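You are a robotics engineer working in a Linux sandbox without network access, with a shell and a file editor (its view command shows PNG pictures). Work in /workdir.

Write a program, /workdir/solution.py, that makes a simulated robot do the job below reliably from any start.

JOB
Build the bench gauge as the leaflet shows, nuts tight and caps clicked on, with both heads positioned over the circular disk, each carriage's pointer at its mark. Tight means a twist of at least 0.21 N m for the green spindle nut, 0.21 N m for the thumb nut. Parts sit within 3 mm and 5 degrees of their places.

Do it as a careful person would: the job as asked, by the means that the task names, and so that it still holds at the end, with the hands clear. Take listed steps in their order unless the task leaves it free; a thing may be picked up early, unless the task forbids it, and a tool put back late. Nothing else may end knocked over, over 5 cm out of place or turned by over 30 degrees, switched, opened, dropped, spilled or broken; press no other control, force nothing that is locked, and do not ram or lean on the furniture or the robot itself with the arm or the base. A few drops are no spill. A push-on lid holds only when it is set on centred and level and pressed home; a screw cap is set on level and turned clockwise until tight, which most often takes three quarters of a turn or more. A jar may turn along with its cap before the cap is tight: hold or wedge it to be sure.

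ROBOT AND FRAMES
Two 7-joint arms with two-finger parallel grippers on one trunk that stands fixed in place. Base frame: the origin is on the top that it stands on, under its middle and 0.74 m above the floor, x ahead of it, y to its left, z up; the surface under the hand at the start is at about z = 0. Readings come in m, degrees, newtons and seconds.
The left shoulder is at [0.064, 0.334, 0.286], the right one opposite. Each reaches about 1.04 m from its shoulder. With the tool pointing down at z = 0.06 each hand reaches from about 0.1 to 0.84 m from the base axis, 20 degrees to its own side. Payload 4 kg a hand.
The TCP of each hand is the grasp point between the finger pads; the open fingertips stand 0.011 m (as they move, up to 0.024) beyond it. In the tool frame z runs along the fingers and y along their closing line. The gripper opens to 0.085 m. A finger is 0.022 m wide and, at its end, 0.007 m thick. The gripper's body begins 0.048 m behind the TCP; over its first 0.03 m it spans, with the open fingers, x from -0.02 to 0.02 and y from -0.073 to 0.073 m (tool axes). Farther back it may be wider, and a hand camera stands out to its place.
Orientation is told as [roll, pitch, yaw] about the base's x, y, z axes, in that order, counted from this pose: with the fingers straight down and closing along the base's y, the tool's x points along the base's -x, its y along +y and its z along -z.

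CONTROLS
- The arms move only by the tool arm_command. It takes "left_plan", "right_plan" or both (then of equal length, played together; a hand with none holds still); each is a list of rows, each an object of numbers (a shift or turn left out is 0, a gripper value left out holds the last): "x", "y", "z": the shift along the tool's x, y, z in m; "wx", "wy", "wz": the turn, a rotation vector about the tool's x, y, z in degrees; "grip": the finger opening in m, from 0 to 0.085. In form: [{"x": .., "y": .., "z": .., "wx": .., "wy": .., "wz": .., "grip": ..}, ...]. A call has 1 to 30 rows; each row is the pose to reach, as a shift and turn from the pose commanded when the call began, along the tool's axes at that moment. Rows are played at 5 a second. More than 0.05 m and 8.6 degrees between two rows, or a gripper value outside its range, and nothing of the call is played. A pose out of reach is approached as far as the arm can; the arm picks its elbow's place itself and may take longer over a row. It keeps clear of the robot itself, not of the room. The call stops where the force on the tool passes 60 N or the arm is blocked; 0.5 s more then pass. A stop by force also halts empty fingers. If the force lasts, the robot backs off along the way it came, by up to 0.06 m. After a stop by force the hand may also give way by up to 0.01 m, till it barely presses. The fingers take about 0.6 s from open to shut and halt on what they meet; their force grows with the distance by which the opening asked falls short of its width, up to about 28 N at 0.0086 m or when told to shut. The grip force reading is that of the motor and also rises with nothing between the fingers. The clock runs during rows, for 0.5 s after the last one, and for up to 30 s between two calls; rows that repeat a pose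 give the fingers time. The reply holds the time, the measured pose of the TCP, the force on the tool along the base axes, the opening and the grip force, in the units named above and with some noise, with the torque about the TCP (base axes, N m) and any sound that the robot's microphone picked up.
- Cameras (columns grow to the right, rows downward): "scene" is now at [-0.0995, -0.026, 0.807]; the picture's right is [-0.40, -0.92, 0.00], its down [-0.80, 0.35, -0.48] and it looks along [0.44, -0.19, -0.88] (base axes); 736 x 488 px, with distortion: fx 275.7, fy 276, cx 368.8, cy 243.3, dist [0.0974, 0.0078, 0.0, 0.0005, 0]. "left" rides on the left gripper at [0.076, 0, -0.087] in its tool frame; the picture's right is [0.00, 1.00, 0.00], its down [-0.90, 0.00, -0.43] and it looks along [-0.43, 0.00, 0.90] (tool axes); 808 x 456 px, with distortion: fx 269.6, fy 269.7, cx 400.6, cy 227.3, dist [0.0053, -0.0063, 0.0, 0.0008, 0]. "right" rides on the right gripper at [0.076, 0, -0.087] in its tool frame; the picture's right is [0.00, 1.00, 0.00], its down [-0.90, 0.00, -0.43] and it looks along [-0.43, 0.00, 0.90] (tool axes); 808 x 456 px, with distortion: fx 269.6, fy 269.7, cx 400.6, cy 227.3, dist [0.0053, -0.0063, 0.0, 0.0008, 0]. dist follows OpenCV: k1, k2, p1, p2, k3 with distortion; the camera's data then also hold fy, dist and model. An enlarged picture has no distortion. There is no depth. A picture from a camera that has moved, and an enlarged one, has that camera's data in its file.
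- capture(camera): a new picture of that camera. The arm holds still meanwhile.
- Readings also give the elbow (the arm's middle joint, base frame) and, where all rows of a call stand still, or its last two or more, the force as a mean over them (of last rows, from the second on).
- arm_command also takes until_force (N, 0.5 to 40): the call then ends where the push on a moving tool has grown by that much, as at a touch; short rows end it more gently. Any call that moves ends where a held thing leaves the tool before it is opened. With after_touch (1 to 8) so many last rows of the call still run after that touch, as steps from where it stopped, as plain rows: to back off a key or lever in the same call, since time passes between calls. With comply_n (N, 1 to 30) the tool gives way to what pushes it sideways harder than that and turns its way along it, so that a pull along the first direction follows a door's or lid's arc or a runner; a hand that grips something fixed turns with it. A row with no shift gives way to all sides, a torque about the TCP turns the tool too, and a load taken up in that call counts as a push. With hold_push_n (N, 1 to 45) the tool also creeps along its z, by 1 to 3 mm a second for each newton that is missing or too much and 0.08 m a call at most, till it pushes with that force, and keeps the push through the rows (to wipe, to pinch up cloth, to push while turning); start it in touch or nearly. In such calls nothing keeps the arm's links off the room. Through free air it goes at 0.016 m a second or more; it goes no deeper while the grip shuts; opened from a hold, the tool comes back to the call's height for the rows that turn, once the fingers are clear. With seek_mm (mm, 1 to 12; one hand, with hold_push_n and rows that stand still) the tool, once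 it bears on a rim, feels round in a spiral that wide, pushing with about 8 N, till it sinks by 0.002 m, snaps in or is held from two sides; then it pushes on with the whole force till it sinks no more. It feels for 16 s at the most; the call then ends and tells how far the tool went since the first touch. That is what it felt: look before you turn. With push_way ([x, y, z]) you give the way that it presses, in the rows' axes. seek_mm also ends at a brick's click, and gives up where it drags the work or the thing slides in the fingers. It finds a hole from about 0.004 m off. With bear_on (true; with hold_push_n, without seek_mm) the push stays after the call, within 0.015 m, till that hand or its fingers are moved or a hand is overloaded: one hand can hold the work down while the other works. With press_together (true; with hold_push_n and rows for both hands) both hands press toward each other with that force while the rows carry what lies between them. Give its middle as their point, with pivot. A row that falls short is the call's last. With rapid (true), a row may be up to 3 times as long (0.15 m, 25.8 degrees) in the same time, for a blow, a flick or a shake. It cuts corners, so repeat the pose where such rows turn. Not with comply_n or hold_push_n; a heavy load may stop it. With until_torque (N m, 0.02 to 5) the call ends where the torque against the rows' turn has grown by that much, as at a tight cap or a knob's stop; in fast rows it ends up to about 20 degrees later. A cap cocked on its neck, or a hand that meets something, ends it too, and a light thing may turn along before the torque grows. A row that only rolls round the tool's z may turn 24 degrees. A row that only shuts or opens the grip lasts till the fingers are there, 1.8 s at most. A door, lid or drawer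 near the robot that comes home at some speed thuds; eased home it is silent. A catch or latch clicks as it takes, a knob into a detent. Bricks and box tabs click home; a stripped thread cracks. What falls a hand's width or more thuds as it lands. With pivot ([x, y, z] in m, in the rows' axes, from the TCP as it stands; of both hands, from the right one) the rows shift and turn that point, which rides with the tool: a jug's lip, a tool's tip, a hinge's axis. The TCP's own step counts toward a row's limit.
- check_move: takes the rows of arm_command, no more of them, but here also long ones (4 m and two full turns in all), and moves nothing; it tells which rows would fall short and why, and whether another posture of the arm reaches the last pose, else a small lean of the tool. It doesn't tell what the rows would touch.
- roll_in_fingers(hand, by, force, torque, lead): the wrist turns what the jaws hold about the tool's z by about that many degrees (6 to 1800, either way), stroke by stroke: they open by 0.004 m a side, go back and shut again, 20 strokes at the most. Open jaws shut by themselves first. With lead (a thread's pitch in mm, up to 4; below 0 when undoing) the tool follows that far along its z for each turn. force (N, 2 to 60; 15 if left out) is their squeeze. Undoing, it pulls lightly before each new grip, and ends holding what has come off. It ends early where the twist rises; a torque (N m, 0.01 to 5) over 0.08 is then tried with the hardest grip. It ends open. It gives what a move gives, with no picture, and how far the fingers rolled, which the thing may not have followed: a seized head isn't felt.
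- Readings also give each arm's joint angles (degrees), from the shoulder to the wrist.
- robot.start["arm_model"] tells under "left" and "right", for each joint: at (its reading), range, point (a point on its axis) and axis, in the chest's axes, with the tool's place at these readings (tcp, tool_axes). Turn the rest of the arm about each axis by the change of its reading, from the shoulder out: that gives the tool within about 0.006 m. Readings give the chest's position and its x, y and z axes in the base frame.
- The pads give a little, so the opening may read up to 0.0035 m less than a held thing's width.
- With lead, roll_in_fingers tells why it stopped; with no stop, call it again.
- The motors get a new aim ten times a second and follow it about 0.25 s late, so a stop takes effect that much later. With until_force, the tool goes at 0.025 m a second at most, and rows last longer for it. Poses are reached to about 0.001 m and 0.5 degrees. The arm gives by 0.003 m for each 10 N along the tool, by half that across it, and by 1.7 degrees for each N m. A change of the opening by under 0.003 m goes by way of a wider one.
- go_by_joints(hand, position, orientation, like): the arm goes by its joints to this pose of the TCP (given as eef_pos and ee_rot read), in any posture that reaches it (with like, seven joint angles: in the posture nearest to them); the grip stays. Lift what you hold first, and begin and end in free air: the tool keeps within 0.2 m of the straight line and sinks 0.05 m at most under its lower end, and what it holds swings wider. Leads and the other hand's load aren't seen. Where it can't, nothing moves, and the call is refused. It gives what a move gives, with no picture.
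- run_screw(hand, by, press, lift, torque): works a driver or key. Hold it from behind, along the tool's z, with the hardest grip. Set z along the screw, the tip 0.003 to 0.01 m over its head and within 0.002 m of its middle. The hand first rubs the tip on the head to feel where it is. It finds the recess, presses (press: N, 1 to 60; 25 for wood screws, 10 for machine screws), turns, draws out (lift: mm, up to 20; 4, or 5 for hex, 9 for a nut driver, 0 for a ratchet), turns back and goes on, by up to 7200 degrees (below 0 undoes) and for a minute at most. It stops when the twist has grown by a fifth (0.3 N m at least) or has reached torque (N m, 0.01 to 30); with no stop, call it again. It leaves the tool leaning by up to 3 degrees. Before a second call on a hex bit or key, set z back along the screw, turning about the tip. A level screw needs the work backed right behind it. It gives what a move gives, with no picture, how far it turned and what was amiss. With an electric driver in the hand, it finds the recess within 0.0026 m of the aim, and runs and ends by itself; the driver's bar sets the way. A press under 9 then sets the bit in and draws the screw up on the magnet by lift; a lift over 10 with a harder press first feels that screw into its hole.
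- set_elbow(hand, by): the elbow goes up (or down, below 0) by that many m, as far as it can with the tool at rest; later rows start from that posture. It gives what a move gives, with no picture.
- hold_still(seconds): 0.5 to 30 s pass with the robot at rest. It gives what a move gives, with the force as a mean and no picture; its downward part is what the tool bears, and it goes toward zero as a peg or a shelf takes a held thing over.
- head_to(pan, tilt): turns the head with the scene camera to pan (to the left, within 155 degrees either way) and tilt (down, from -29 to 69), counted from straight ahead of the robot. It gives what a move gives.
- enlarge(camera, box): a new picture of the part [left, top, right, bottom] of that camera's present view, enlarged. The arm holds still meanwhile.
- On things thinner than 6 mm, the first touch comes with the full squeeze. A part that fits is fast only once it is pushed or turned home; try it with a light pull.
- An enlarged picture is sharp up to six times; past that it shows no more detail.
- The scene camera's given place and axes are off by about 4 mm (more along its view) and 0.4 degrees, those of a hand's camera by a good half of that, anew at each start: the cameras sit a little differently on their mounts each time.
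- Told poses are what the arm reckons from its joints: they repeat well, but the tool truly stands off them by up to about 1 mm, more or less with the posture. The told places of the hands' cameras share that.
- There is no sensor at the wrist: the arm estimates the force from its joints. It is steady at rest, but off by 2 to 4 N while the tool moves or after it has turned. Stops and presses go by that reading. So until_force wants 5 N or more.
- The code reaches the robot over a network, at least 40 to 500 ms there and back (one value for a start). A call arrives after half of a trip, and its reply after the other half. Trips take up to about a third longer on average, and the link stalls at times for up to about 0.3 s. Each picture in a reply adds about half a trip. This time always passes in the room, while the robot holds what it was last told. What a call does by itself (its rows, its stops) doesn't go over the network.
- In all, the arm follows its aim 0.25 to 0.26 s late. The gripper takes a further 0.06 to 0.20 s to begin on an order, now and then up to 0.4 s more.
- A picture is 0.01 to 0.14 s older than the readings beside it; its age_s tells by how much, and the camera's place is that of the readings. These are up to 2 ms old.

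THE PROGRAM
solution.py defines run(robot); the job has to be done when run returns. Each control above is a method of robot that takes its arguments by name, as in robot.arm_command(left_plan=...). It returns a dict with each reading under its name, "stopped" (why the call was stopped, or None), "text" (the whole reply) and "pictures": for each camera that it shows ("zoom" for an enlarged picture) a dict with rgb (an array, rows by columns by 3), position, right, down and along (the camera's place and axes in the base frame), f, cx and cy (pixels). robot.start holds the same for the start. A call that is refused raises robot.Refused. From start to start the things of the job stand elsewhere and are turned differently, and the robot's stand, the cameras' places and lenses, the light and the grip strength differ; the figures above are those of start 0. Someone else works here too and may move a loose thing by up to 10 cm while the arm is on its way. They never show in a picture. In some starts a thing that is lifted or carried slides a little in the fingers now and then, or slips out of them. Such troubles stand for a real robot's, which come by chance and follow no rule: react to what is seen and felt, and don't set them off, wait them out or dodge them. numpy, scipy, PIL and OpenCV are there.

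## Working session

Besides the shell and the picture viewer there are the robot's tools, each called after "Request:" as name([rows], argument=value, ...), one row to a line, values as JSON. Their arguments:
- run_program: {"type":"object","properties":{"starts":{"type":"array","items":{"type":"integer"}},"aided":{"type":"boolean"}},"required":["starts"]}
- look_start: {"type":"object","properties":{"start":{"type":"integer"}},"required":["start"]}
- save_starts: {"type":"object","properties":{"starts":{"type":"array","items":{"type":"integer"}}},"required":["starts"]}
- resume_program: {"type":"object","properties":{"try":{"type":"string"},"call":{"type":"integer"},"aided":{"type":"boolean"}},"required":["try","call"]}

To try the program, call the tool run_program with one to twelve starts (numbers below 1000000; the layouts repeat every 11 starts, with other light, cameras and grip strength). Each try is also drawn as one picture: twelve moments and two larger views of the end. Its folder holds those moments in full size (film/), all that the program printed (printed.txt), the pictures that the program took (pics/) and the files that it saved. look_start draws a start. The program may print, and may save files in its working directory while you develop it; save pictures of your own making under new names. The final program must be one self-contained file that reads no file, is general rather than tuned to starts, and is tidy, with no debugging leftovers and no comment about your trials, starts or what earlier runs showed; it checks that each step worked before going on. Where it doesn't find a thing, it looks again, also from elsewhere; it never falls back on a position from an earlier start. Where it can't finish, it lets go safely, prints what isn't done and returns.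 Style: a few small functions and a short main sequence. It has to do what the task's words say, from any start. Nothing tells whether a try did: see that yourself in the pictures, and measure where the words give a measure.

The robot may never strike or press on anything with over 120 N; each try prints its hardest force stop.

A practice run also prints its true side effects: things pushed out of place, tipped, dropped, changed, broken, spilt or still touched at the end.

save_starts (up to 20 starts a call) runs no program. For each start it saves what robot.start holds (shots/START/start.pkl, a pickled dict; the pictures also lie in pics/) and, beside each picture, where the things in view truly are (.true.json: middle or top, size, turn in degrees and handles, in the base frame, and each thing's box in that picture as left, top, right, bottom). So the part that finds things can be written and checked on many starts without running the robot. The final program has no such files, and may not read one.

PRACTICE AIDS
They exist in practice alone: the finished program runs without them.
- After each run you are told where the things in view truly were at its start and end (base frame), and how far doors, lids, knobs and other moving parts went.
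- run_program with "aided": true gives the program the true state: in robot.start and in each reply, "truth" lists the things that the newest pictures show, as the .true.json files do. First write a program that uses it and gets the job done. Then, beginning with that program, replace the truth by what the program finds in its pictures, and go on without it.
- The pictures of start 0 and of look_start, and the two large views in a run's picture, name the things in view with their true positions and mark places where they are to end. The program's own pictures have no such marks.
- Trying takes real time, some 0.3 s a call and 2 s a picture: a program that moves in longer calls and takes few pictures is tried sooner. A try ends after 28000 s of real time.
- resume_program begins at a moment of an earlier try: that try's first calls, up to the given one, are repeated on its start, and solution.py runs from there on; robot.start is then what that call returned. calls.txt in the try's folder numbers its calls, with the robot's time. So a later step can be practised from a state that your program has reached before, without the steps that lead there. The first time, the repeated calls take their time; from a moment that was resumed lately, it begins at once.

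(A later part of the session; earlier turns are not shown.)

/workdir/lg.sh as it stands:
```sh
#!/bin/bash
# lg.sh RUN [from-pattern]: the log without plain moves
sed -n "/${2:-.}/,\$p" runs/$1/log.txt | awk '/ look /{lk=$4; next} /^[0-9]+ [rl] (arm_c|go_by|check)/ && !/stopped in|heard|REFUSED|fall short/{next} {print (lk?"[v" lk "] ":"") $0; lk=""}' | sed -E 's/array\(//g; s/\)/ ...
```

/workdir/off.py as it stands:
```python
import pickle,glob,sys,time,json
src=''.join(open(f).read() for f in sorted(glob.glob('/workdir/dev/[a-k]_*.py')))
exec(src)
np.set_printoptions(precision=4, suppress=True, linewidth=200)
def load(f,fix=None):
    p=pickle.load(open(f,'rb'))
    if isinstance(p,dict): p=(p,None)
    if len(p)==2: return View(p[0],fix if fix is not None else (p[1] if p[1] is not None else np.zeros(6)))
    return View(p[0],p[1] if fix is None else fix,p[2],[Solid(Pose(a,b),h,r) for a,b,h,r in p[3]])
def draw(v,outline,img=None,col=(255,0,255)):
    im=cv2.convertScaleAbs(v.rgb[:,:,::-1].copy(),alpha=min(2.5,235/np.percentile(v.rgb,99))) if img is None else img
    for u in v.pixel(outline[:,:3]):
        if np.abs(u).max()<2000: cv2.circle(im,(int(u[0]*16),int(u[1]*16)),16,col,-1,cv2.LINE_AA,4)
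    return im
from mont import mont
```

Request:
run_program(starts=[23,24,25,26,27,28,29,30,31,32,33,34], aided=false)

```text
start 23: the program ran to its end; ended at 1974 s after 1079 calls; force stops 0; side effects: none; picture: runs/027_start23/film.png
truly, at the start (base frame, m): brass spacer ring middle [0.252, -0.538, 0.005], turned 79.0 degrees; small turntable middle [0.367, -0.652, 0.014], turned -7.0 degrees; disk rest middle [0.33, -0.547, 0.009], turned 55.0 degrees; disk rest middle [0.441, -0.52, 0.009], turned 148.0 degrees; disk rest middle [0.202, -0.684, 0.009], turned -38.0 degrees; small circular disk middle [0.389, 0.11, 0.01], turned 23.0 degrees; clamp collar middle [0.307, -0.459, 0.005], turned 112.0 degrees; head bracket middle [0.416, -0.462, 0.006], turned -78.0 degrees; small arm head middle [0.124, 0.09, 0.055], turned -159.0 degrees; small sensor head middle [0.247, 0.256, 0.019], turned 54.0 degrees; green spindle nut middle [0.461, -0.192, 0.008], turned -40.0 degrees; thumb nut middle [0.258, 0.039, 0.008], turned 44.0 degrees; lamp cap middle [0.472, -0.388, 0.011], turned -108.0 degrees; thumb nut middle [0.327, 0.239, 0.008], turned 67.0 degrees; filter cap middle [0.483, -0.074, 0.011], turned -83.0 degrees; blue carriage middle [0.248, -0.085, 0.148], slid to 0.0 (shut 0.0, open 0.105)
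truly, at the end (base frame, m): small turntable middle [0.325, -0.22, 0.064], turned 89.0 degrees; disk rest middle [0.349, -0.262, 0.069], turned 53.0 degrees; disk rest middle [0.276, -0.219, 0.069], turned 178.0 degrees; small circular disk middle [0.325, -0.22, 0.088], turned -25.0 degrees; clamp collar middle [0.324, -0.22, 0.103], turned 150.0 degrees; head bracket middle [0.283, -0.178, 0.16], turned 91.0 degrees; small arm head middle [0.326, -0.26, 0.159], turned 143.0 degrees; head bracket middle [0.283, -0.262, 0.16], turned 92.0 degrees; small sensor head middle [0.325, -0.178, 0.153], turned 82.0 degrees; green spindle nut middle [0.325, -0.22, 0.115], turned -80.0 degrees; thumb nut middle [0.249, -0.263, 0.173], turned -97.0 degrees; lamp cap middle [0.326, -0.26, 0.217], turned -76.0 degrees; thumb nut middle [0.249, -0.179, 0.173], turned 17.0 degrees; filter cap middle [0.325, -0.178, 0.205], turned -82.0 degrees; red carriage middle [0.248, -0.263, 0.148], slid to 0.0925 (shut 0.0, open 0.105); gauge leaflet middle [-0.046, -0.657, 0.133], turned 83.0 degrees
truly, parts that move: blue carriage slides from 0 (shut) to 105 (open) mm: 0 at the start, 0 to 93.6 on the way, 93.6 at the end; red carriage slides from 0 (shut) to 105 (open) mm: 0 at the start, 0 to 96.3 on the way, 92.5 at the end
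no grasp was found for the sensor head
no grasp was found for the sensor head
The gauge is built.

start 24: the program ran to its end; ended at 1810 s after 905 calls; force stops 0; side effects: none; picture: runs/027_start24/film.png
truly, at the start (base frame, m): brass spacer ring middle [0.485, -0.348, 0.005], turned 130.0 degrees; small turntable middle [0.41, -0.57, 0.014], turned 90.0 degrees; disk rest middle [0.31, -0.532, 0.009], turned 146.0 degrees; disk rest middle [0.152, -0.256, 0.009], turned 136.0 degrees; small circular disk middle [0.405, 0.016, 0.01], turned 67.0 degrees; clamp collar middle [0.46, -0.256, 0.005], turned -114.0 degrees; head bracket middle [0.118, -0.606, 0.006], turned 20.0 degrees; small arm head middle [0.103, 0.069, 0.055], turned 170.0 degrees; head bracket middle [0.352, -0.753, 0.006], turned -9.0 degrees; small sensor head middle [0.175, 0.169, 0.049], turned -20.0 degrees; green spindle nut middle [0.483, -0.189, 0.008], turned 63.0 degrees; thumb nut middle [0.281, 0.0, 0.008], turned 14.0 degrees; lamp cap middle [0.461, -0.428, 0.011], turned 62.0 degrees; thumb nut middle [0.371, 0.143, 0.008], turned -101.0 degrees; filter cap middle [0.417, -0.179, 0.011], turned -95.0 degrees; red carriage middle [0.248, -0.405, 0.148], slid to 0.0 (shut 0.0, open 0.105)
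truly, at the end (base frame, m): brass spacer ring middle [0.325, -0.271, 0.045], turned 152.0 degrees; small turntable middle [0.325, -0.27, 0.064], turned 90.0 degrees; disk rest middle [0.35, -0.312, 0.069], turned 142.0 degrees; small circular disk middle [0.326, -0.27, 0.088], turned 36.0 degrees; clamp collar middle [0.326, -0.27, 0.103], turned -115.0 degrees; head bracket middle [0.283, -0.312, 0.16], turned 91.0 degrees; small arm head middle [0.324, -0.311, 0.159], turned 81.0 degrees; head bracket middle [0.283, -0.228, 0.16], turned 90.0 degrees; small sensor head middle [0.324, -0.227, 0.153], turned -81.0 degrees; green spindle nut middle [0.325, -0.27, 0.115], turned 35.0 degrees; thumb nut middle [0.249, -0.312, 0.173], turned -55.0 degrees; lamp cap middle [0.324, -0.311, 0.217], turned 78.0 degrees; thumb nut middle [0.249, -0.228, 0.173], turned -173.0 degrees; filter cap middle [0.324, -0.227, 0.205], turned -80.0 degrees; red carriage middle [0.248, -0.312, 0.148], slid to 0.0932 (shut 0.0, open 0.105)
truly, parts that move: red carriage slides from 0 (shut) to 105 (open) mm: 0 at the start, 0 to 95.9 on the way, 93.2 at the end; blue carriage slides from 0 (shut) to 105 (open) mm: 0 at the start, 0 to 93.7 on the way, 92.8 at the end
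the left arm cannot come down there
the right arm stopped: stopped in row 7 (right hand): the held thing left the tool; the commanded pose is now the measured one
the green spindle nut sits askew in the fingers
the green spindle nut sits askew in the fingers
the green spindle nut sits askew in the fingers
The gauge is built.

start 25: the program ran to its end; ended at 1470 s after 770 calls; force stops 0; side effects: none; picture: runs/027_start25/film.png
truly, at the start (base frame, m): brass spacer ring middle [0.43, -0.449, 0.005], turned 11.0 degrees; small turntable middle [0.332, -0.614, 0.014], turned 13.0 degrees; disk rest middle [0.174, -0.68, 0.009], turned -133.0 degrees; disk rest middle [0.46, -0.156, 0.009], turned 162.0 degrees; small circular disk middle [0.431, 0.069, 0.01], turned -174.0 degrees; clamp collar middle [0.442, -0.536, 0.005], turned 69.0 degrees; head bracket middle [0.138, -0.385, 0.006], turned -180.0 degrees; small arm head middle [0.204, -0.003, 0.055], turned 152.0 degrees; head bracket middle [0.191, -0.533, 0.006], turned -17.0 degrees; small sensor head middle [0.146, 0.121, 0.06], turned 139.0 degrees; green spindle nut middle [0.495, -0.23, 0.008], turned -10.0 degrees; thumb nut middle [0.271, 0.087, 0.008], turned -129.0 degrees; lamp cap middle [0.463, -0.357, 0.011], turned 161.0 degrees; thumb nut middle [0.296, 0.23, 0.008], turned -141.0 degrees; filter cap middle [0.479, -0.057, 0.011], turned -169.0 degrees; blue carriage middle [0.248, -0.085, 0.148], slid to 0.0 (shut 0.0, open 0.105)
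truly, at the end (base frame, m): brass spacer ring middle [0.326, -0.221, 0.045], turned 40.0 degrees; small turntable middle [0.325, -0.22, 0.064], turned 89.0 degrees; disk rest middle [0.349, -0.263, 0.069], turned -103.0 degrees; disk rest middle [0.276, -0.219, 0.069], turned -154.0 degrees; small circular disk middle [0.326, -0.22, 0.088], turned 155.0 degrees; clamp collar middle [0.326, -0.22, 0.103], turned 114.0 degrees; head bracket middle [0.283, -0.261, 0.16], turned 91.0 degrees; small arm head middle [0.325, -0.261, 0.159], turned 77.0 degrees; head bracket middle [0.283, -0.179, 0.16], turned 90.0 degrees; small sensor head middle [0.325, -0.179, 0.153], turned 64.0 degrees; green spindle nut middle [0.325, -0.22, 0.115], turned -54.0 degrees; thumb nut middle [0.249, -0.261, 0.173], turned -166.0 degrees; lamp cap middle [0.325, -0.261, 0.217], turned 176.0 degrees; thumb nut middle [0.249, -0.179, 0.173], turned 151.0 degrees; filter cap middle [0.325, -0.179, 0.205], turned -169.0 degrees; red carriage middle [0.248, -0.261, 0.148], slid to 0.0939 (shut 0.0, open 0.105)
truly, parts that move: blue carriage slides from 0 (shut) to 105 (open) mm: 0 at the start, 0 to 94.3 on the way, 94.1 at the end; red carriage slides from 0 (shut) to 105 (open) mm: 0 at the start, 0 to 93.9 on the way, 93.9 at the end
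the right arm stopped: stopped in row 11 (right hand): the held thing left the tool; the commanded pose is now the measured one
The gauge is built.

start 26: the program ran to its end; ended at 1468 s after 757 calls; force stops 0; side effects: none; picture: runs/027_start26/film.png
truly, at the start (base frame, m): brass spacer ring middle [0.475, -0.363, 0.005], turned 89.0 degrees; small turntable middle [0.404, -0.488, 0.014], turned 23.0 degrees; disk rest middle [0.329, -0.601, 0.009], turned -158.0 degrees; disk rest middle [0.242, -0.51, 0.009], turned -74.0 degrees; disk rest middle [0.125, -0.564, 0.009], turned 86.0 degrees; small circular disk middle [0.421, 0.135, 0.01], turned 151.0 degrees; clamp collar middle [0.417, 0.0, 0.005], turned 1.0 degrees; head bracket middle [0.072, -0.166, 0.006], turned 60.0 degrees; small arm head middle [0.2, 0.004, 0.055], turned 176.0 degrees; head bracket middle [0.423, -0.679, 0.006], turned 119.0 degrees; small sensor head middle [0.124, 0.162, 0.049], turned 14.0 degrees; green spindle nut middle [0.499, -0.179, 0.008], turned 113.0 degrees; thumb nut middle [0.302, 0.008, 0.008], turned -81.0 degrees; lamp cap middle [0.449, -0.242, 0.011], turned 45.0 degrees; thumb nut middle [0.293, 0.122, 0.008], turned 126.0 degrees; filter cap middle [0.46, -0.126, 0.011], turned 46.0 degrees
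truly, at the end (base frame, m): brass spacer ring middle [0.326, -0.221, 0.045], turned 105.0 degrees; small turntable middle [0.325, -0.22, 0.064], turned 92.0 degrees; disk rest middle [0.277, -0.221, 0.069], turned -113.0 degrees; disk rest middle [0.351, -0.261, 0.069], turned -75.0 degrees; small circular disk middle [0.326, -0.22, 0.088], turned 120.0 degrees; clamp collar middle [0.326, -0.22, 0.103], turned -30.0 degrees; head bracket middle [0.283, -0.26, 0.16], turned 91.0 degrees; small arm head middle [0.325, -0.26, 0.159], turned 101.0 degrees; head bracket middle [0.283, -0.178, 0.16], turned 90.0 degrees; small sensor head middle [0.325, -0.178, 0.153], turned -104.0 degrees; green spindle nut middle [0.325, -0.22, 0.115], turned 63.0 degrees; thumb nut middle [0.249, -0.178, 0.173], turned -153.0 degrees; lamp cap middle [0.325, -0.26, 0.217], turned 45.0 degrees; thumb nut middle [0.249, -0.261, 0.173], turned 51.0 degrees; filter cap middle [0.325, -0.178, 0.205], turned 46.0 degrees; red carriage middle [0.248, -0.261, 0.148], slid to 0.0944 (shut 0.0, open 0.105)
truly, parts that move: red carriage slides from 0 (shut) to 105 (open) mm: 94.4 at the start, 94.4 to 94.4 on the way, 94.4 at the end
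the fingers did not get the disk rest
The gauge is built.

start 27: the program ran to its end; ended at 1762 s after 861 calls; force stops 0; side effects: none; picture: runs/027_start27/film.png
truly, at the start (base frame, m): brass spacer ring middle [0.439, -0.339, 0.005], turned -160.0 degrees; small turntable middle [0.409, -0.494, 0.014], turned -95.0 degrees; disk rest middle [0.344, -0.598, 0.009], turned -152.0 degrees; disk rest middle [0.083, -0.247, 0.009], turned -9.0 degrees; small circular disk middle [0.413, 0.12, 0.01], turned 84.0 degrees; clamp collar middle [0.433, -0.024, 0.005], turned 26.0 degrees; head bracket middle [0.114, -0.111, 0.006], turned -105.0 degrees; small arm head middle [0.225, 0.014, 0.055], turned -162.0 degrees; head bracket middle [0.225, -0.636, 0.006], turned 179.0 degrees; small sensor head middle [0.123, 0.112, 0.049], turned 30.0 degrees; green spindle nut middle [0.492, -0.212, 0.008], turned -7.0 degrees; thumb nut middle [0.314, 0.015, 0.008], turned -5.0 degrees; lamp cap middle [0.46, -0.272, 0.011], turned 155.0 degrees; thumb nut middle [0.3, 0.153, 0.008], turned 50.0 degrees; filter cap middle [0.482, -0.151, 0.011], turned 93.0 degrees; red carriage middle [0.248, -0.355, 0.148], slid to 0.0 (shut 0.0, open 0.105)
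truly, at the end (base frame, m): brass spacer ring middle [0.325, -0.22, 0.045], turned -148.0 degrees; small turntable middle [0.325, -0.22, 0.064], turned -29.0 degrees; disk rest middle [0.351, -0.262, 0.069], turned -112.0 degrees; small circular disk middle [0.326, -0.22, 0.088], turned 54.0 degrees; clamp collar middle [0.325, -0.219, 0.103], turned -4.0 degrees; head bracket middle [0.283, -0.262, 0.16], turned 90.0 degrees; small arm head middle [0.225, 0.014, 0.055], turned -162.0 degrees; head bracket middle [0.283, -0.177, 0.16], turned 90.0 degrees; small sensor head middle [0.123, 0.112, 0.049], turned 30.0 degrees; green spindle nut middle [0.325, -0.22, 0.115], turned -52.0 degrees; thumb nut middle [0.249, -0.177, 0.173], turned -56.0 degrees; lamp cap middle [0.46, -0.272, 0.011], turned 155.0 degrees; thumb nut middle [0.299, 0.073, 0.008], turned -82.0 degrees; filter cap middle [0.482, -0.151, 0.011], turned 93.0 degrees; red carriage middle [0.248, -0.262, 0.148], slid to 0.0932 (shut 0.0, open 0.105); gauge leaflet middle [-0.017, -0.684, 0.133], turned 90.0 degrees
truly, parts that move: red carriage slides from 0 (shut) to 105 (open) mm: 0 at the start, 0 to 93.2 on the way, 93.2 at the end; blue carriage slides from 0 (shut) to 105 (open) mm: 0 at the start, 0 to 94.3 on the way, 92.5 at the end
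the right arm stopped: stopped in row 17 (right hand): the held thing left the tool; the commanded pose is now the measured one
the right arm stopped: stopped in row 18 (right hand): the held thing left the tool; the commanded pose is now the measured one
the thumb nut lies tipped over
no grasp was found for the thumb nut
no grasp was found for the thumb nut
the thumb nut is not where it was
the thumb nut lies tipped over
no grasp was found for the thumb nut
the thumb nut lies tipped over
no grasp was found for the thumb nut
no grasp was found for the thumb nut
no grasp was found for the thumb nut
no grasp was found for the thumb nut
Not done: thumb nuts and all that follows, because the thumb nut could not be fitted.

start 28: the program ran to its end; ended at 1748 s after 822 calls; force stops 0; side effects: none; picture: runs/027_start28/film.png
truly, at the start (base frame, m): brass spacer ring middle [0.481, -0.347, 0.005], turned 4.0 degrees; small turntable middle [0.371, -0.58, 0.014], turned 51.0 degrees; disk rest middle [0.131, -0.365, 0.009], turned -131.0 degrees; disk rest middle [0.274, -0.707, 0.009], turned 174.0 degrees; disk rest middle [0.096, -0.241, 0.009], turned -19.0 degrees; small circular disk middle [0.442, 0.019, 0.01], turned 86.0 degrees; clamp collar middle [0.498, -0.458, 0.005], turned -98.0 degrees; head bracket middle [0.23, -0.518, 0.006], turned -178.0 degrees; small arm head middle [0.223, 0.079, 0.067], turned 177.0 degrees; head bracket middle [0.098, -0.142, 0.006], turned -27.0 degrees; small sensor head middle [0.188, 0.219, 0.049], turned -126.0 degrees; green spindle nut middle [0.467, -0.161, 0.008], turned 137.0 degrees; thumb nut middle [0.265, 0.021, 0.008], turned -104.0 degrees; lamp cap middle [0.48, -0.239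, 0.011], turned -27.0 degrees; thumb nut middle [0.329, 0.183, 0.008], turned 111.0 degrees; filter cap middle [0.465, -0.09, 0.011], turned 97.0 degrees
truly, at the end (base frame, m): brass spacer ring middle [0.326, -0.221, 0.045], turned 25.0 degrees; small turntable middle [0.325, -0.22, 0.064], turned 90.0 degrees; disk rest middle [0.35, -0.262, 0.069], turned -120.0 degrees; small circular disk middle [0.325, -0.22, 0.088], turned 70.0 degrees; clamp collar middle [0.326, -0.22, 0.103], turned -54.0 degrees; head bracket middle [0.283, -0.178, 0.16], turned 90.0 degrees; small arm head middle [0.325, -0.261, 0.159], turned 132.0 degrees; head bracket middle [0.283, -0.261, 0.16], turned 90.0 degrees; small sensor head middle [0.325, -0.178, 0.153], turned 174.0 degrees; green spindle nut middle [0.325, -0.22, 0.115], turned 92.0 degrees; thumb nut middle [0.249, -0.261, 0.173], turned -49.0 degrees; lamp cap middle [0.325, -0.261, 0.217], turned -26.0 degrees; thumb nut middle [0.249, -0.178, 0.173], turned 40.0 degrees; filter cap middle [0.325, -0.178, 0.205], turned 97.0 degrees; gauge leaflet middle [0.028, -0.681, 0.133], turned 94.0 degrees; red carriage middle [0.248, -0.261, 0.148], slid to 0.0934 (shut 0.0, open 0.105)
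truly, parts that move: red carriage slides from 0 (shut) to 105 (open) mm: 93.4 at the start, 93.4 to 93.4 on the way, 93.4 at the end
the fingers did not get the thumb nut
the fingers did not get the thumb nut
The gauge is built.

start 29: the program ran to its end; ended at 1109 s after 525 calls; force stops 0; side effects: none; picture: runs/027_start29/film.png
truly, at the start (base frame, m): brass spacer ring middle [0.476, -0.328, 0.005], turned 91.0 degrees; small turntable middle [0.395, -0.594, 0.014], turned 42.0 degrees; disk rest middle [0.302, -0.478, 0.009], turned -96.0 degrees; disk rest middle [0.263, -0.476, 0.009], turned 13.0 degrees; small circular disk middle [0.382, 0.075, 0.01], turned -55.0 degrees; clamp collar middle [0.439, -0.473, 0.005], turned -10.0 degrees; head bracket middle [0.004, -0.22, 0.006], turned -85.0 degrees; small arm head middle [0.113, 0.133, 0.055], turned 67.0 degrees; head bracket middle [0.186, -0.564, 0.006], turned -86.0 degrees; small sensor head middle [0.104, 0.191, 0.049], turned -7.0 degrees; green spindle nut middle [0.467, -0.149, 0.008], turned -46.0 degrees; thumb nut middle [0.25, 0.024, 0.008], turned -139.0 degrees; lamp cap middle [0.447, -0.414, 0.011], turned 64.0 degrees; thumb nut middle [0.234, 0.19, 0.008], turned -159.0 degrees; filter cap middle [0.435, -0.089, 0.011], turned 150.0 degrees; blue carriage middle [0.248, -0.085, 0.148], slid to 0.0 (shut 0.0, open 0.105)
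truly, at the end (base frame, m): brass spacer ring middle [0.323, -0.22, 0.045], turned 106.0 degrees; small turntable middle [0.325, -0.22, 0.064], turned 90.0 degrees; disk rest middle [0.349, -0.262, 0.069], turned -3.0 degrees; small circular disk middle [0.326, -0.22, 0.088], turned -86.0 degrees; clamp collar middle [0.325, -0.22, 0.103], turned 20.0 degrees; head bracket middle [0.06, -0.24, 0.006], turned -85.0 degrees; small arm head middle [0.113, 0.133, 0.055], turned 67.0 degrees; head bracket middle [0.283, -0.179, 0.16], turned 90.0 degrees; small sensor head middle [0.104, 0.191, 0.049], turned -7.0 degrees; green spindle nut middle [0.325, -0.22, 0.115], turned -111.0 degrees; thumb nut middle [0.25, 0.024, 0.008], turned -139.0 degrees; lamp cap middle [0.447, -0.414, 0.011], turned 64.0 degrees; thumb nut middle [0.234, 0.19, 0.008], turned -159.0 degrees; filter cap middle [0.435, -0.089, 0.011], turned 150.0 degrees; red carriage middle [0.248, -0.262, 0.148], slid to 0.0931 (shut 0.0, open 0.105); gauge leaflet middle [-0.017, -0.65, 0.133], turned 90.0 degrees
truly, parts that move: blue carriage slides from 0 (shut) to 105 (open) mm: 0 at the start, 0 to 93.9 on the way, 93.9 at the end; red carriage slides from 0 (shut) to 105 (open) mm: 0 at the start, 0 to 94.7 on the way, 93.1 at the end
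the fingers did not get the head bracket
no grasp was found for the head bracket
no grasp was found for the head bracket
no grasp was found for the head bracket
no grasp was found for the head bracket
no grasp was found for the head bracket
no grasp was found for the head bracket
no grasp was found for the head bracket
no grasp was found for the head bracket
no grasp was found for the head bracket
no grasp was found for the head bracket
no grasp was found for the head bracket
Not done: brackets and all that follows, because the head bracket could not be fitted.

start 30: the program ran to its end; ended at 1682 s after 824 calls; force stops 0; side effects: none; picture: runs/027_start30/film.png
truly, at the start (base frame, m): brass spacer ring middle [0.246, -0.486, 0.005], turned 6.0 degrees; small turntable middle [0.392, -0.506, 0.014], turned 96.0 degrees; disk rest middle [0.222, -0.693, 0.009], turned -95.0 degrees; disk rest middle [0.37, -0.68, 0.009], turned 68.0 degrees; small circular disk middle [0.365, 0.069, 0.01], turned 107.0 degrees; clamp collar middle [0.453, -0.151, 0.005], turned 135.0 degrees; head bracket middle [0.203, -0.591, 0.006], turned 74.0 degrees; small arm head middle [0.114, 0.017, 0.055], turned -100.0 degrees; head bracket middle [0.131, -0.166, 0.006], turned -6.0 degrees; small sensor head middle [0.112, 0.157, 0.049], turned -112.0 degrees; green spindle nut middle [0.45, -0.25, 0.008], turned -162.0 degrees; thumb nut middle [0.152, -0.042, 0.008], turned -175.0 degrees; lamp cap middle [0.439, -0.304, 0.011], turned -137.0 degrees; thumb nut middle [0.253, 0.129, 0.008], turned 125.0 degrees; filter cap middle [0.457, -0.078, 0.011], turned -155.0 degrees; blue carriage middle [0.248, -0.085, 0.148], slid to 0.0 (shut 0.0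, open 0.105)
truly, at the end (base frame, m): small turntable middle [0.325, -0.22, 0.064], turned 89.0 degrees; disk rest middle [0.349, -0.263, 0.069], turned -81.0 degrees; disk rest middle [0.276, -0.22, 0.069], turned 111.0 degrees; small circular disk middle [0.326, -0.22, 0.088], turned 81.0 degrees; clamp collar middle [0.326, -0.22, 0.103], turned 120.0 degrees; head bracket middle [0.283, -0.177, 0.16], turned 90.0 degrees; small arm head middle [0.324, -0.262, 0.159], turned -160.0 degrees; head bracket middle [0.283, -0.263, 0.16], turned 90.0 degrees; small sensor head middle [0.325, -0.177, 0.153], turned -142.0 degrees; green spindle nut middle [0.325, -0.22, 0.115], turned 133.0 degrees; thumb nut middle [0.249, -0.263, 0.173], turned -147.0 degrees; lamp cap middle [0.324, -0.262, 0.217], turned -122.0 degrees; thumb nut middle [0.249, -0.177, 0.173], turned 124.0 degrees; filter cap middle [0.325, -0.177, 0.205], turned -156.0 degrees; red carriage middle [0.248, -0.263, 0.148], slid to 0.0923 (shut 0.0, open 0.105)
truly, parts that move: blue carriage slides from 0 (shut) to 105 (open) mm: 0 at the start, 0 to 94.1 on the way, 92 at the end; red carriage slides from 0 (shut) to 105 (open) mm: 0 at the start, 0 to 95.3 on the way, 92.3 at the end
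the right arm stopped: stopped in row 10 (right hand): the held thing left the tool; the commanded pose is now the measured one
the right arm stopped: stopped in row 10 (right hand): the held thing left the tool; the commanded pose is now the measured one
The gauge is built.

start 31: the program ran to its end; ended at 1770 s after 850 calls; force stops 0; side effects: none; picture: runs/027_start31/film.png
truly, at the start (base frame, m): brass spacer ring middle [0.472, -0.313, 0.005], turned 79.0 degrees; small turntable middle [0.41, -0.613, 0.014], turned 51.0 degrees; disk rest middle [0.25, -0.627, 0.009], turned -34.0 degrees; disk rest middle [0.186, -0.639, 0.009], turned -150.0 degrees; disk rest middle [0.146, -0.262, 0.009], turned -124.0 degrees; small circular disk middle [0.429, 0.064, 0.01], turned -105.0 degrees; clamp collar middle [0.49, -0.248, 0.005], turned 77.0 degrees; head bracket middle [0.281, -0.51, 0.006], turned -173.0 degrees; small arm head middle [0.144, 0.062, 0.066], turned 142.0 degrees; head bracket middle [0.196, -0.527, 0.006], turned -180.0 degrees; small sensor head middle [0.22, 0.187, 0.049], turned 176.0 degrees; green spindle nut middle [0.441, -0.076, 0.008], turned 71.0 degrees; thumb nut middle [0.321, 0.051, 0.008], turned -79.0 degrees; lamp cap middle [0.372, -0.482, 0.011], turned -32.0 degrees; thumb nut middle [0.269, 0.068, 0.008], turned -82.0 degrees; filter cap middle [0.492, -0.181, 0.011], turned 148.0 degrees
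truly, at the end (base frame, m): brass spacer ring middle [0.324, -0.22, 0.045], turned 73.0 degrees; small turntable middle [0.325, -0.22, 0.064], turned 90.0 degrees; disk rest middle [0.349, -0.262, 0.069], turned -121.0 degrees; small circular disk middle [0.325, -0.22, 0.088], turned -136.0 degrees; clamp collar middle [0.326, -0.22, 0.103], turned 77.0 degrees; head bracket middle [0.283, -0.178, 0.16], turned 90.0 degrees; small arm head middle [0.324, -0.263, 0.159], turned 56.0 degrees; head bracket middle [0.283, -0.263, 0.16], turned 90.0 degrees; small sensor head middle [0.325, -0.178, 0.153], turned 117.0 degrees; green spindle nut middle [0.325, -0.22, 0.115], turned 6.0 degrees; thumb nut middle [0.249, -0.178, 0.173], turned -119.0 degrees; lamp cap middle [0.324, -0.263, 0.217], turned 5.0 degrees; thumb nut middle [0.249, -0.263, 0.173], turned -123.0 degrees; filter cap middle [0.325, -0.178, 0.205], turned 163.0 degrees; gauge leaflet middle [0.01, -0.628, 0.133], turned 84.0 degrees; red carriage middle [0.248, -0.263, 0.148], slid to 0.0916 (shut 0.0, open 0.105)
truly, parts that move: red carriage slides from 0 (shut) to 105 (open) mm: 91.6 at the start, 91.6 to 91.6 on the way, 91.6 at the end
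the fingers did not get the spacer ring
The gauge is built.

start 32: the program ran to its end; ended at 1554 s after 804 calls; force stops 0; side effects: none; picture: runs/027_start32/film.png
truly, at the start (base frame, m): brass spacer ring middle [0.458, -0.305, 0.005], turned 90.0 degrees; small turntable middle [0.426, -0.564, 0.014], turned -151.0 degrees; disk rest middle [0.24, -0.553, 0.009], turned -49.0 degrees; disk rest middle [0.503, -0.419, 0.009], turned 94.0 degrees; disk rest middle [0.246, -0.501, 0.009], turned 149.0 degrees; small circular disk middle [0.407, 0.097, 0.01], turned -48.0 degrees; clamp collar middle [0.478, -0.23, 0.005], turned 67.0 degrees; head bracket middle [0.284, -0.665, 0.006], turned -24.0 degrees; small arm head middle [0.13, 0.125, 0.055], turned 9.0 degrees; small sensor head middle [0.201, 0.239, 0.049], turned -49.0 degrees; green spindle nut middle [0.461, -0.11, 0.008], turned -148.0 degrees; thumb nut middle [0.146, -0.127, 0.008], turned 68.0 degrees; lamp cap middle [0.35, -0.447, 0.011], turned -63.0 degrees; thumb nut middle [0.275, 0.172, 0.008], turned 91.0 degrees; filter cap middle [0.473, -0.054, 0.011], turned 101.0 degrees; blue carriage middle [0.248, -0.085, 0.148], slid to 0.0 (shut 0.0, open 0.105)
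truly, at the end (base frame, m): brass spacer ring middle [0.326, -0.221, 0.045], turned 106.0 degrees; small turntable middle [0.325, -0.22, 0.064], turned -149.0 degrees; disk rest middle [0.348, -0.177, 0.069], turned 43.0 degrees; disk rest middle [0.276, -0.221, 0.069], turned 110.0 degrees; disk rest middle [0.35, -0.261, 0.069], turned 133.0 degrees; small circular disk middle [0.326, -0.219, 0.088], turned -79.0 degrees; clamp collar middle [0.325, -0.22, 0.103], turned 67.0 degrees; head bracket middle [0.283, -0.178, 0.16], turned 89.0 degrees; small arm head middle [0.325, -0.26, 0.159], turned 10.0 degrees; head bracket middle [0.283, -0.261, 0.16], turned 91.0 degrees; small sensor head middle [0.325, -0.178, 0.153], turned -110.0 degrees; green spindle nut middle [0.325, -0.22, 0.115], turned 152.0 degrees; thumb nut middle [0.249, -0.261, 0.173], turned 108.0 degrees; lamp cap middle [0.325, -0.26, 0.217], turned 13.0 degrees; thumb nut middle [0.249, -0.178, 0.173], turned 25.0 degrees; filter cap middle [0.325, -0.178, 0.205], turned 101.0 degrees
truly, parts that move: blue carriage slides from 0 (shut) to 105 (open) mm: 0 at the start, 0 to 94 on the way, 93.6 at the end; red carriage slides from 0 (shut) to 105 (open) mm: 0 at the start, 0 to 95 on the way, 93.5 at the end
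The gauge is built.

start 33: the program ran to its end; ended at 1412 s after 740 calls; force stops 0; side effects: none; picture: runs/027_start33/film.png
truly, at the start (base frame, m): brass spacer ring middle [0.482, -0.212, 0.005], turned 149.0 degrees; small turntable middle [0.433, -0.516, 0.014], turned -126.0 degrees; disk rest middle [0.25, -0.442, 0.009], turned 99.0 degrees; disk rest middle [0.502, -0.307, 0.009], turned -5.0 degrees; disk rest middle [0.276, -0.391, 0.009], turned 25.0 degrees; small circular disk middle [0.389, 0.133, 0.01], turned 87.0 degrees; clamp collar middle [0.482, -0.028, 0.005], turned -81.0 degrees; head bracket middle [0.14, -0.439, 0.006], turned 89.0 degrees; small arm head middle [0.228, 0.144, 0.055], turned -18.0 degrees; head bracket middle [0.253, -0.649, 0.006], turned 51.0 degrees; small sensor head middle [0.212, 0.248, 0.049], turned 138.0 degrees; green spindle nut middle [0.463, -0.134, 0.008], turned -65.0 degrees; thumb nut middle [0.286, 0.134, 0.008], turned 56.0 degrees; lamp cap middle [0.454, -0.286, 0.011], turned -76.0 degrees; thumb nut middle [0.453, 0.233, 0.008], turned -12.0 degrees; filter cap middle [0.446, -0.081, 0.011], turned -32.0 degrees
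truly, at the end (base frame, m): brass spacer ring middle [0.326, -0.171, 0.045], turned 164.0 degrees; small turntable middle [0.325, -0.17, 0.064], turned -31.0 degrees; disk rest middle [0.277, -0.169, 0.069], turned -6.0 degrees; disk rest middle [0.349, -0.213, 0.069], turned 39.0 degrees; small circular disk middle [0.326, -0.17, 0.088], turned 56.0 degrees; clamp collar middle [0.325, -0.17, 0.103], turned -82.0 degrees; head bracket middle [0.283, -0.213, 0.16], turned 90.0 degrees; small arm head middle [0.324, -0.213, 0.159], turned 11.0 degrees; head bracket middle [0.283, -0.13, 0.16], turned 90.0 degrees; small sensor head middle [0.325, -0.129, 0.153], turned 78.0 degrees; green spindle nut middle [0.325, -0.17, 0.115], turned -155.0 degrees; thumb nut middle [0.249, -0.213, 0.173], turned 12.0 degrees; lamp cap middle [0.324, -0.213, 0.217], turned -47.0 degrees; thumb nut middle [0.249, -0.129, 0.173], turned -40.0 degrees; filter cap middle [0.325, -0.129, 0.205], turned -32.0 degrees; gauge leaflet middle [-0.049, -0.634, 0.133], turned 92.0 degrees
The gauge is built.

start 34: the program ran to its end; ended at 1902 s after 1086 calls; force stops 0; side effects: none; picture: runs/027_start34/film.png
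truly, at the start (base frame, m): brass spacer ring middle [0.252, -0.538, 0.005], turned 79.0 degrees; small turntable middle [0.367, -0.652, 0.014], turned -7.0 degrees; disk rest middle [0.33, -0.547, 0.009], turned 55.0 degrees; disk rest middle [0.441, -0.52, 0.009], turned 148.0 degrees; disk rest middle [0.203, -0.684, 0.009], turned -38.0 degrees; small circular disk middle [0.389, 0.11, 0.01], turned 23.0 degrees; clamp collar middle [0.307, -0.459, 0.005], turned 112.0 degrees; head bracket middle [0.416, -0.462, 0.006], turned -78.0 degrees; small arm head middle [0.124, 0.09, 0.055], turned -159.0 degrees; head bracket middle [0.172, -0.531, 0.006], turned 1.0 degrees; small sensor head middle [0.247, 0.256, 0.019], turned 54.0 degrees; green spindle nut middle [0.461, -0.192, 0.008], turned -40.0 degrees; thumb nut middle [0.258, 0.039, 0.008], turned 44.0 degrees; lamp cap middle [0.472, -0.388, 0.011], turned -108.0 degrees; thumb nut middle [0.327, 0.239, 0.008], turned 67.0 degrees; filter cap middle [0.483, -0.074, 0.011], turned -83.0 degrees
truly, at the end (base frame, m): brass spacer ring middle [0.324, -0.22, 0.045], turned 139.0 degrees; small turntable middle [0.325, -0.22, 0.064], turned 92.0 degrees; disk rest middle [0.351, -0.261, 0.069], turned 56.0 degrees; disk rest middle [0.276, -0.221, 0.069], turned -180.0 degrees; small circular disk middle [0.326, -0.22, 0.088], turned -23.0 degrees; clamp collar middle [0.326, -0.22, 0.103], turned 156.0 degrees; head bracket middle [0.284, -0.177, 0.16], turned 90.0 degrees; small arm head middle [0.325, -0.263, 0.159], turned 146.0 degrees; head bracket middle [0.283, -0.263, 0.16], turned 90.0 degrees; small sensor head middle [0.326, -0.177, 0.153], turned 81.0 degrees; green spindle nut middle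 [0.325, -0.22, 0.115], turned -66.0 degrees; thumb nut middle [0.249, -0.262, 0.173], turned -104.0 degrees; lamp cap middle [0.325, -0.263, 0.217], turned -73.0 degrees; thumb nut middle [0.249, -0.177, 0.173], turned 9.0 degrees; filter cap middle [0.326, -0.177, 0.205], turned -83.0 degrees; red carriage middle [0.248, -0.262, 0.148], slid to 0.0925 (shut 0.0, open 0.105)
truly, parts that move: red carriage slides from 0 (shut) to 105 (open) mm: 92.5 at the start, 92.5 to 92.5 on the way, 92.5 at the end
no grasp was found for the sensor head
no grasp was found for the sensor head
The gauge is built.
```

```bash
cd /workdir && ./lg.sh 027_start27 "===== thumb nuts" 230 | tail -n 90
```

```text
===== thumb nuts 1119.6 1943
[v72] base head bracket [ 284.1 -177.3 154. ] yaw -0.1 tilt 0.0 s 0.67 [ 0.3338 -0.022 0. ]
[v73] take thumb nut [313.4 15.2 0. ] yaw -135.0 tilt 0.0 s 0.59 was thumb nut [314.1 15.9 0. ] yaw -135.0 tilt 0.0 s 0.78 right lean 0 0.0436
[v74] inhand thumb nut [(0.48, [0.1, 0. , 0. ], 0.0, (0.56, [ 0.4, 0. , -0.7], -0.5]
575 r arm_c {'until_force': 6} t 1151.7 [ 249.4 -177.3 202.5] [0.0, -0.1, -165.0] F [-1.1, 1.1, 2.5] w 0.0293 j3 4.0 j7 -23.5 ex 0.0611 tz 0.04 ['stopped in row 4 (right hand: the force on the tool']
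short thumb nut 7.3991767247147395
619 r roll_ {'by': 400} t 1301.7 [ 249.2 -177.5 194.3] [-0.3, -0.5, -106.3] F [-0.4, 0.9, 0.6] w 0.0447 j3 -20.6 j7 34.3 ex 0.07 tz -0.05 ['fingers rolled: 258.0', 'strokes: 4', 'stopped: the twist at the wrist rose to the torque 
short thumb nut 0.29949971407453035
[v75] confirm thumb nut [ 248.9 -177.6 166. ] yaw -165.1 tilt 0.0 s 0.59 [-0.4077 -0.3094 0. ]
[v76] pointer blue mark [ 248.6 -177.7 0. ] yaw -0.0 tilt 0.0 s 0.91 blue carriage [ 248.2 -177.3 0. ] yaw -0.0 tilt 0.0 s 0.83
[v77] base head bracket [ 284. -261.5 154. ] yaw 0.2 tilt 0.0 s 0.71 [0.1748 0.1532 0. ]
[v78] take thumb nut [300. 152.5 -0. ] yaw -120.0 tilt 0.0 s 0.60 was thumb nut [301.2 153.1 -0. ] yaw -120.0 tilt 0.0 s 0.78 right lean 0 0.0436
649 r arm_c t 1352.6 [273.9 -63.1 235.6] [-0.1, 0.0, -142.8] F [-0.5, -0.2, -1.6] w 0.0 j3 3.0 j7 -13.1 ex 0.105 tz 0.03 ['heard: thud', 'stopped in row 18 (right hand: the held thing left the tool']
## the right arm stopped: stopped in row 18 (right hand: the held thing left the tool
[v79] base head bracket [ 283.8 -261.7 154. ] yaw 0.2 tilt 0.0 s 0.68 [-0.2033 -0.2191 0. ]
[v81] ## the thumb nut lies tipped over
[v82] base head bracket [ 283.8 -261.6 154. ] yaw 0.2 tilt 0.0 s 0.70 [0.0066 0.1165 0. ]
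[v84] measured thumb nut [298.2 73.1 10.3] yaw 180.0 tilt 179.8 s 0.44 was thumb nut [298.5 73.4 15. ] yaw 180.0 tilt 180.0 s 0.70
## no grasp was found for the thumb nut
[v85] base head bracket [ 283.8 -261.7 154. ] yaw 0.2 tilt 0.0 s 0.70 [ 0.0078 -0.0716 0. ]
[v87] measured thumb nut [298.8 72.9 10.8] yaw -180.0 tilt 179.8 s 0.43 was thumb nut [298.2 73.1 10.3] yaw 180.0 tilt 179.8 s 0.70
## no grasp was found for the thumb nut
[v88] base head bracket [ 283.8 -261.4 154. ] yaw 0.2 tilt 0.0 s 0.70 [-0.0512 0.3006 0. ]
[v90] measured thumb nut [298.5 73.5 10. ] yaw 180.0 tilt 179.6 s 0.40 was thumb nut [298.8 72.9 10.8] yaw -180.0 tilt 179.8 s 0.70
## the thumb nut is not where it was
[v91] base head bracket [ 283.7 -261.9 154. ] yaw 0.1 tilt 0.0 s 0.69 [-0.0113 -0.4532 0. ]
[v93] ## the thumb nut lies tipped over
[v94] base head bracket [ 283.8 -261.6 154. ] yaw 0.2 tilt 0.0 s 0.72 [0.0833 0.2173 0. ]
[v96] measured thumb nut [298.8 73.5 10.4] yaw 180.0 tilt 179.8 s 0.42 was thumb nut [298.6 73.4 15. ] yaw 180.0 tilt 180.0 s 0.78
## no grasp was found for the thumb nut
[v104] base head bracket [ 283.8 -261.6 154. ] yaw 0.2 tilt 0.0 s 0.70 [-0.0395 0.0123 0. ]
[v105] ## the thumb nut lies tipped over
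[v106] base head bracket [ 283.9 -261.7 154. ] yaw 0.2 tilt 0.0 s 0.71 [ 0.1333 -0.0731 0. ]
[v108] measured thumb nut [298.9 73.4 10.3] yaw 180.0 tilt 179.6 s 0.42 was thumb nut [298.6 73.4 15. ] yaw 180.0 tilt 180.0 s 0.78
## no grasp was found for the thumb nut
[v109] base head bracket [ 284.1 -261.6 154. ] yaw 0.2 tilt 0.0 s 0.70 [0.2231 0.0696 0. ]
[v111] measured thumb nut [298.7 73.4 10.6] yaw 180.0 tilt 179.7 s 0.42 was thumb nut [298.9 73.4 10.3] yaw 180.0 tilt 179.6 s 0.78
## no grasp was found for the thumb nut
[v112] base head bracket [ 283.8 -261.5 154. ] yaw 0.2 tilt 0.0 s 0.70 [-0.296 0.1432 0. ]
[v114] measured thumb nut [298.2 73.2 9.9] yaw 180.0 tilt 179.9 s 0.45 was thumb nut [298.7 73.4 10.6] yaw 180.0 tilt 179.7 s 0.78
## no grasp was found for the thumb nut
[v115] base head bracket [ 283.7 -261.7 154. ] yaw 0.2 tilt 0.0 s 0.70 [-0.1419 -0.2365 0. ]
[v117] measured thumb nut [298.4 73.5 10.6] yaw 180.0 tilt 178.4 s 0.40 was thumb nut [298.2 73.2 9.9] yaw 180.0 tilt 179.9 s 0.78
## no grasp was found for the thumb nut
## Not done: thumb nuts and all that follows, because the thumb nut could not be fitted.
```

```bash
cd /workdir && ./lg.sh 027_start29 "===== brackets" 230 | tail -n 60; ./lg.sh 027_start29 "===== spacer" 230 | head -n 20
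```

```text
===== brackets 778.2 1405
[v57] base blue carriage [ 248.2 -178.2 0. ] yaw -0.2 tilt 0.0 s 0.73 [-0.0533 -0.3621 0. ]
[v58] take head bracket [ 186.5 -564.8 0. ] yaw -175.7 tilt 0.0 s 0.73 was head bracket [ 187.1 -564.8 0. ] yaw -175.7 tilt 0.0 s 0.71 right lean 0 0.049999999999999996
[v59] inhand head bracket [(0.5, [ 0.3, 0. , -0. ], 0.0, (0.57, [ 0.3, -0. , -0.1], -0.9]
418 r arm_c {'until_force': 7} t 823.3 [ 273.7 -178. 179.3] [-0.2, 0.1, 179.6] F [-0.2, 0.6, 1.3] w 0.036 j3 -39.3 j7 -42.5 ex 0.1079 tz 0.24 ['stopped in row 6 (right hand: the force on the tool']
short head bracket [ 0.7952 0.3166 -0.0831]
[v60] confirm head bracket [ 284.2 -178.1 154. ] yaw -0.4 tilt 0.0 s 0.72 [1.262 0.2773 0. ]
[v61] confirm2 head bracket [ 284.2 -178. 154.8] yaw -0.5 tilt 0.7 s 0.72 [1.2144 0.3719 0.7608]
[v62] base red carriage [ 249. -261.6 0. ] yaw 0.1 tilt 0.0 s 0.65 [-0.1855 -0.6439 0. ]
[v63] take head bracket [ 3.6 -219.3 0. ] yaw -175.2 tilt 0.0 s 0.77 was head bracket [ 3.9 -219.1 0. ] yaw -175.0 tilt 0.0 s 0.74 left lean 0 0.049999999999999996
## the fingers did not get the head bracket
[v64] base red carriage [ 248.6 -260.9 0. ] yaw 0.2 tilt 0.0 s 0.69 [-0.454 0.6992 0. ]
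[v65] ## no grasp was found for the head bracket
[v66] base red carriage [ 248.7 -261. 0. ] yaw 0.2 tilt 0.0 s 0.69 [ 0.0897 -0.0464 0. ]
## no grasp was found for the head bracket
[v67] base red carriage [ 248.7 -261. 0. ] yaw 0.2 tilt 0.0 s 0.68 [-0.0062 -0.0024 0. ]
## no grasp was found for the head bracket
[v68] base red carriage [ 248.7 -260.7 0. ] yaw 0.2 tilt 0.0 s 0.68 [0.05 0.2989 0. ]
## no grasp was found for the head bracket
[v69] base red carriage [ 248.7 -260.7 0. ] yaw 0.1 tilt 0.0 s 0.69 [ 0.0268 -0.0118 0. ]
## no grasp was found for the head bracket
[v70] base red carriage [ 248.5 -261. 0. ] yaw 0.1 tilt 0.0 s 0.68 [-0.2772 -0.3293 0. ]
## no grasp was found for the head bracket
[v78] base red carriage [ 248.7 -261. 0. ] yaw 0.1 tilt 0.0 s 0.68 [ 0.204 0.044 -0. ]
## no grasp was found for the head bracket
[v79] base red carriage [ 248.5 -261. 0. ] yaw 0.3 tilt 0.0 s 0.69 [-0.1533 -0.0536 0. ]
## no grasp was found for the head bracket
[v80] base red carriage [ 248.6 -261. 0. ] yaw 0.1 tilt 0.0 s 0.69 [ 0.1078 0.0623 -0. ]
## no grasp was found for the head bracket
[v81] base red carriage [ 248.6 -261. 0. ] yaw 0.2 tilt 0.0 s 0.69 [0.0113 0.0033 0. ]
## no grasp was found for the head bracket
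[v82] base red carriage [ 248.6 -260.9 0. ] yaw 0.2 tilt 0.0 s 0.69 [0.0026 0.009 0. ]
## no grasp was found for the head bracket
## Not done: brackets and all that follows, because the head bracket could not be fitted.
===== spacer ring 142.8 537
red carriage [ 252.4 -357.2 0. ] yaw 0.3 tilt 0.0 s 0.78
blue carriage [251.6 -84.9 0. ] yaw 0.1 tilt 0.0 s 0.77
thumb nut [250.8 25.4 -0. ] yaw 0.0 tilt 0.0 s 0.84
thumb nut [234.7 191.2 -0. ] yaw 0.0 tilt 0.0 s 0.82
spacer ring [ 477.2 -327. 0. ] yaw 0.0 tilt 0.0 s 0.80
green spindle nut [ 467. -148.3 -0. ] yaw 0.0 tilt 0.0 s 0.79
disk rest [ 150.1 -649.8 0. ] yaw 0.0 tilt 0.0 s 0.75
disk [382.4 76.5 0. ] yaw 0.0 tilt 0.0 s 0.75
disk rest [ 264.1 -476.3 0. ] yaw 0.0 tilt 0.0 s 0.75
head bracket [ 3.9 -219.1 0. ] yaw -175.0 tilt 0.0 s 0.74
clamp collar [ 439.9 -471.6 0. ] yaw 0.0 tilt 0.0 s 0.73
disk rest [ 303.1 -477.8 0. ] yaw 0.0 tilt 0.0 s 0.73
lamp cap [ 448.2 -413.7 0. ] yaw 0.0 tilt 0.0 s 0.72
turntable [ 396.1 -594.2 0. ] yaw 12.6 tilt 0.0 s 0.72
head bracket [ 187.1 -564.8 0. ] yaw -175.7 tilt 0.0 s 0.71
filter cap [435.5 -88.7 0. ] yaw 0.0 tilt 0.0 s 0.70
arm head [113.8 134.1 0. ] yaw 0.0 tilt 0.0 s 0.69
rack [185.4 106. 0. ] yaw 90.0 tilt 0.0 s 0.69
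sensor head [105. 191.8 0. ] yaw 0.0 tilt 0.0 s 0.43
```

```bash
cd /workdir && cat vv.py; python vv.py runs/027_start27 3 0.5 80 81 83 84 92 93
```

```text
import sys
exec(open('/workdir/off.py').read())
d=sys.argv[1]; cols=int(sys.argv[2]); sc=float(sys.argv[3])
ims=[]
for n in sys.argv[4:]:
    v=load(f'{d}/v{int(n):03d}.pkl'); im=draw(v,np.zeros((0,6))); cv2.putText(im,n,(5,25),0,0.9,(0,255,255),2); ims.append(im)
mont(ims,'view/m.png',cols,sc,gain=False)
```

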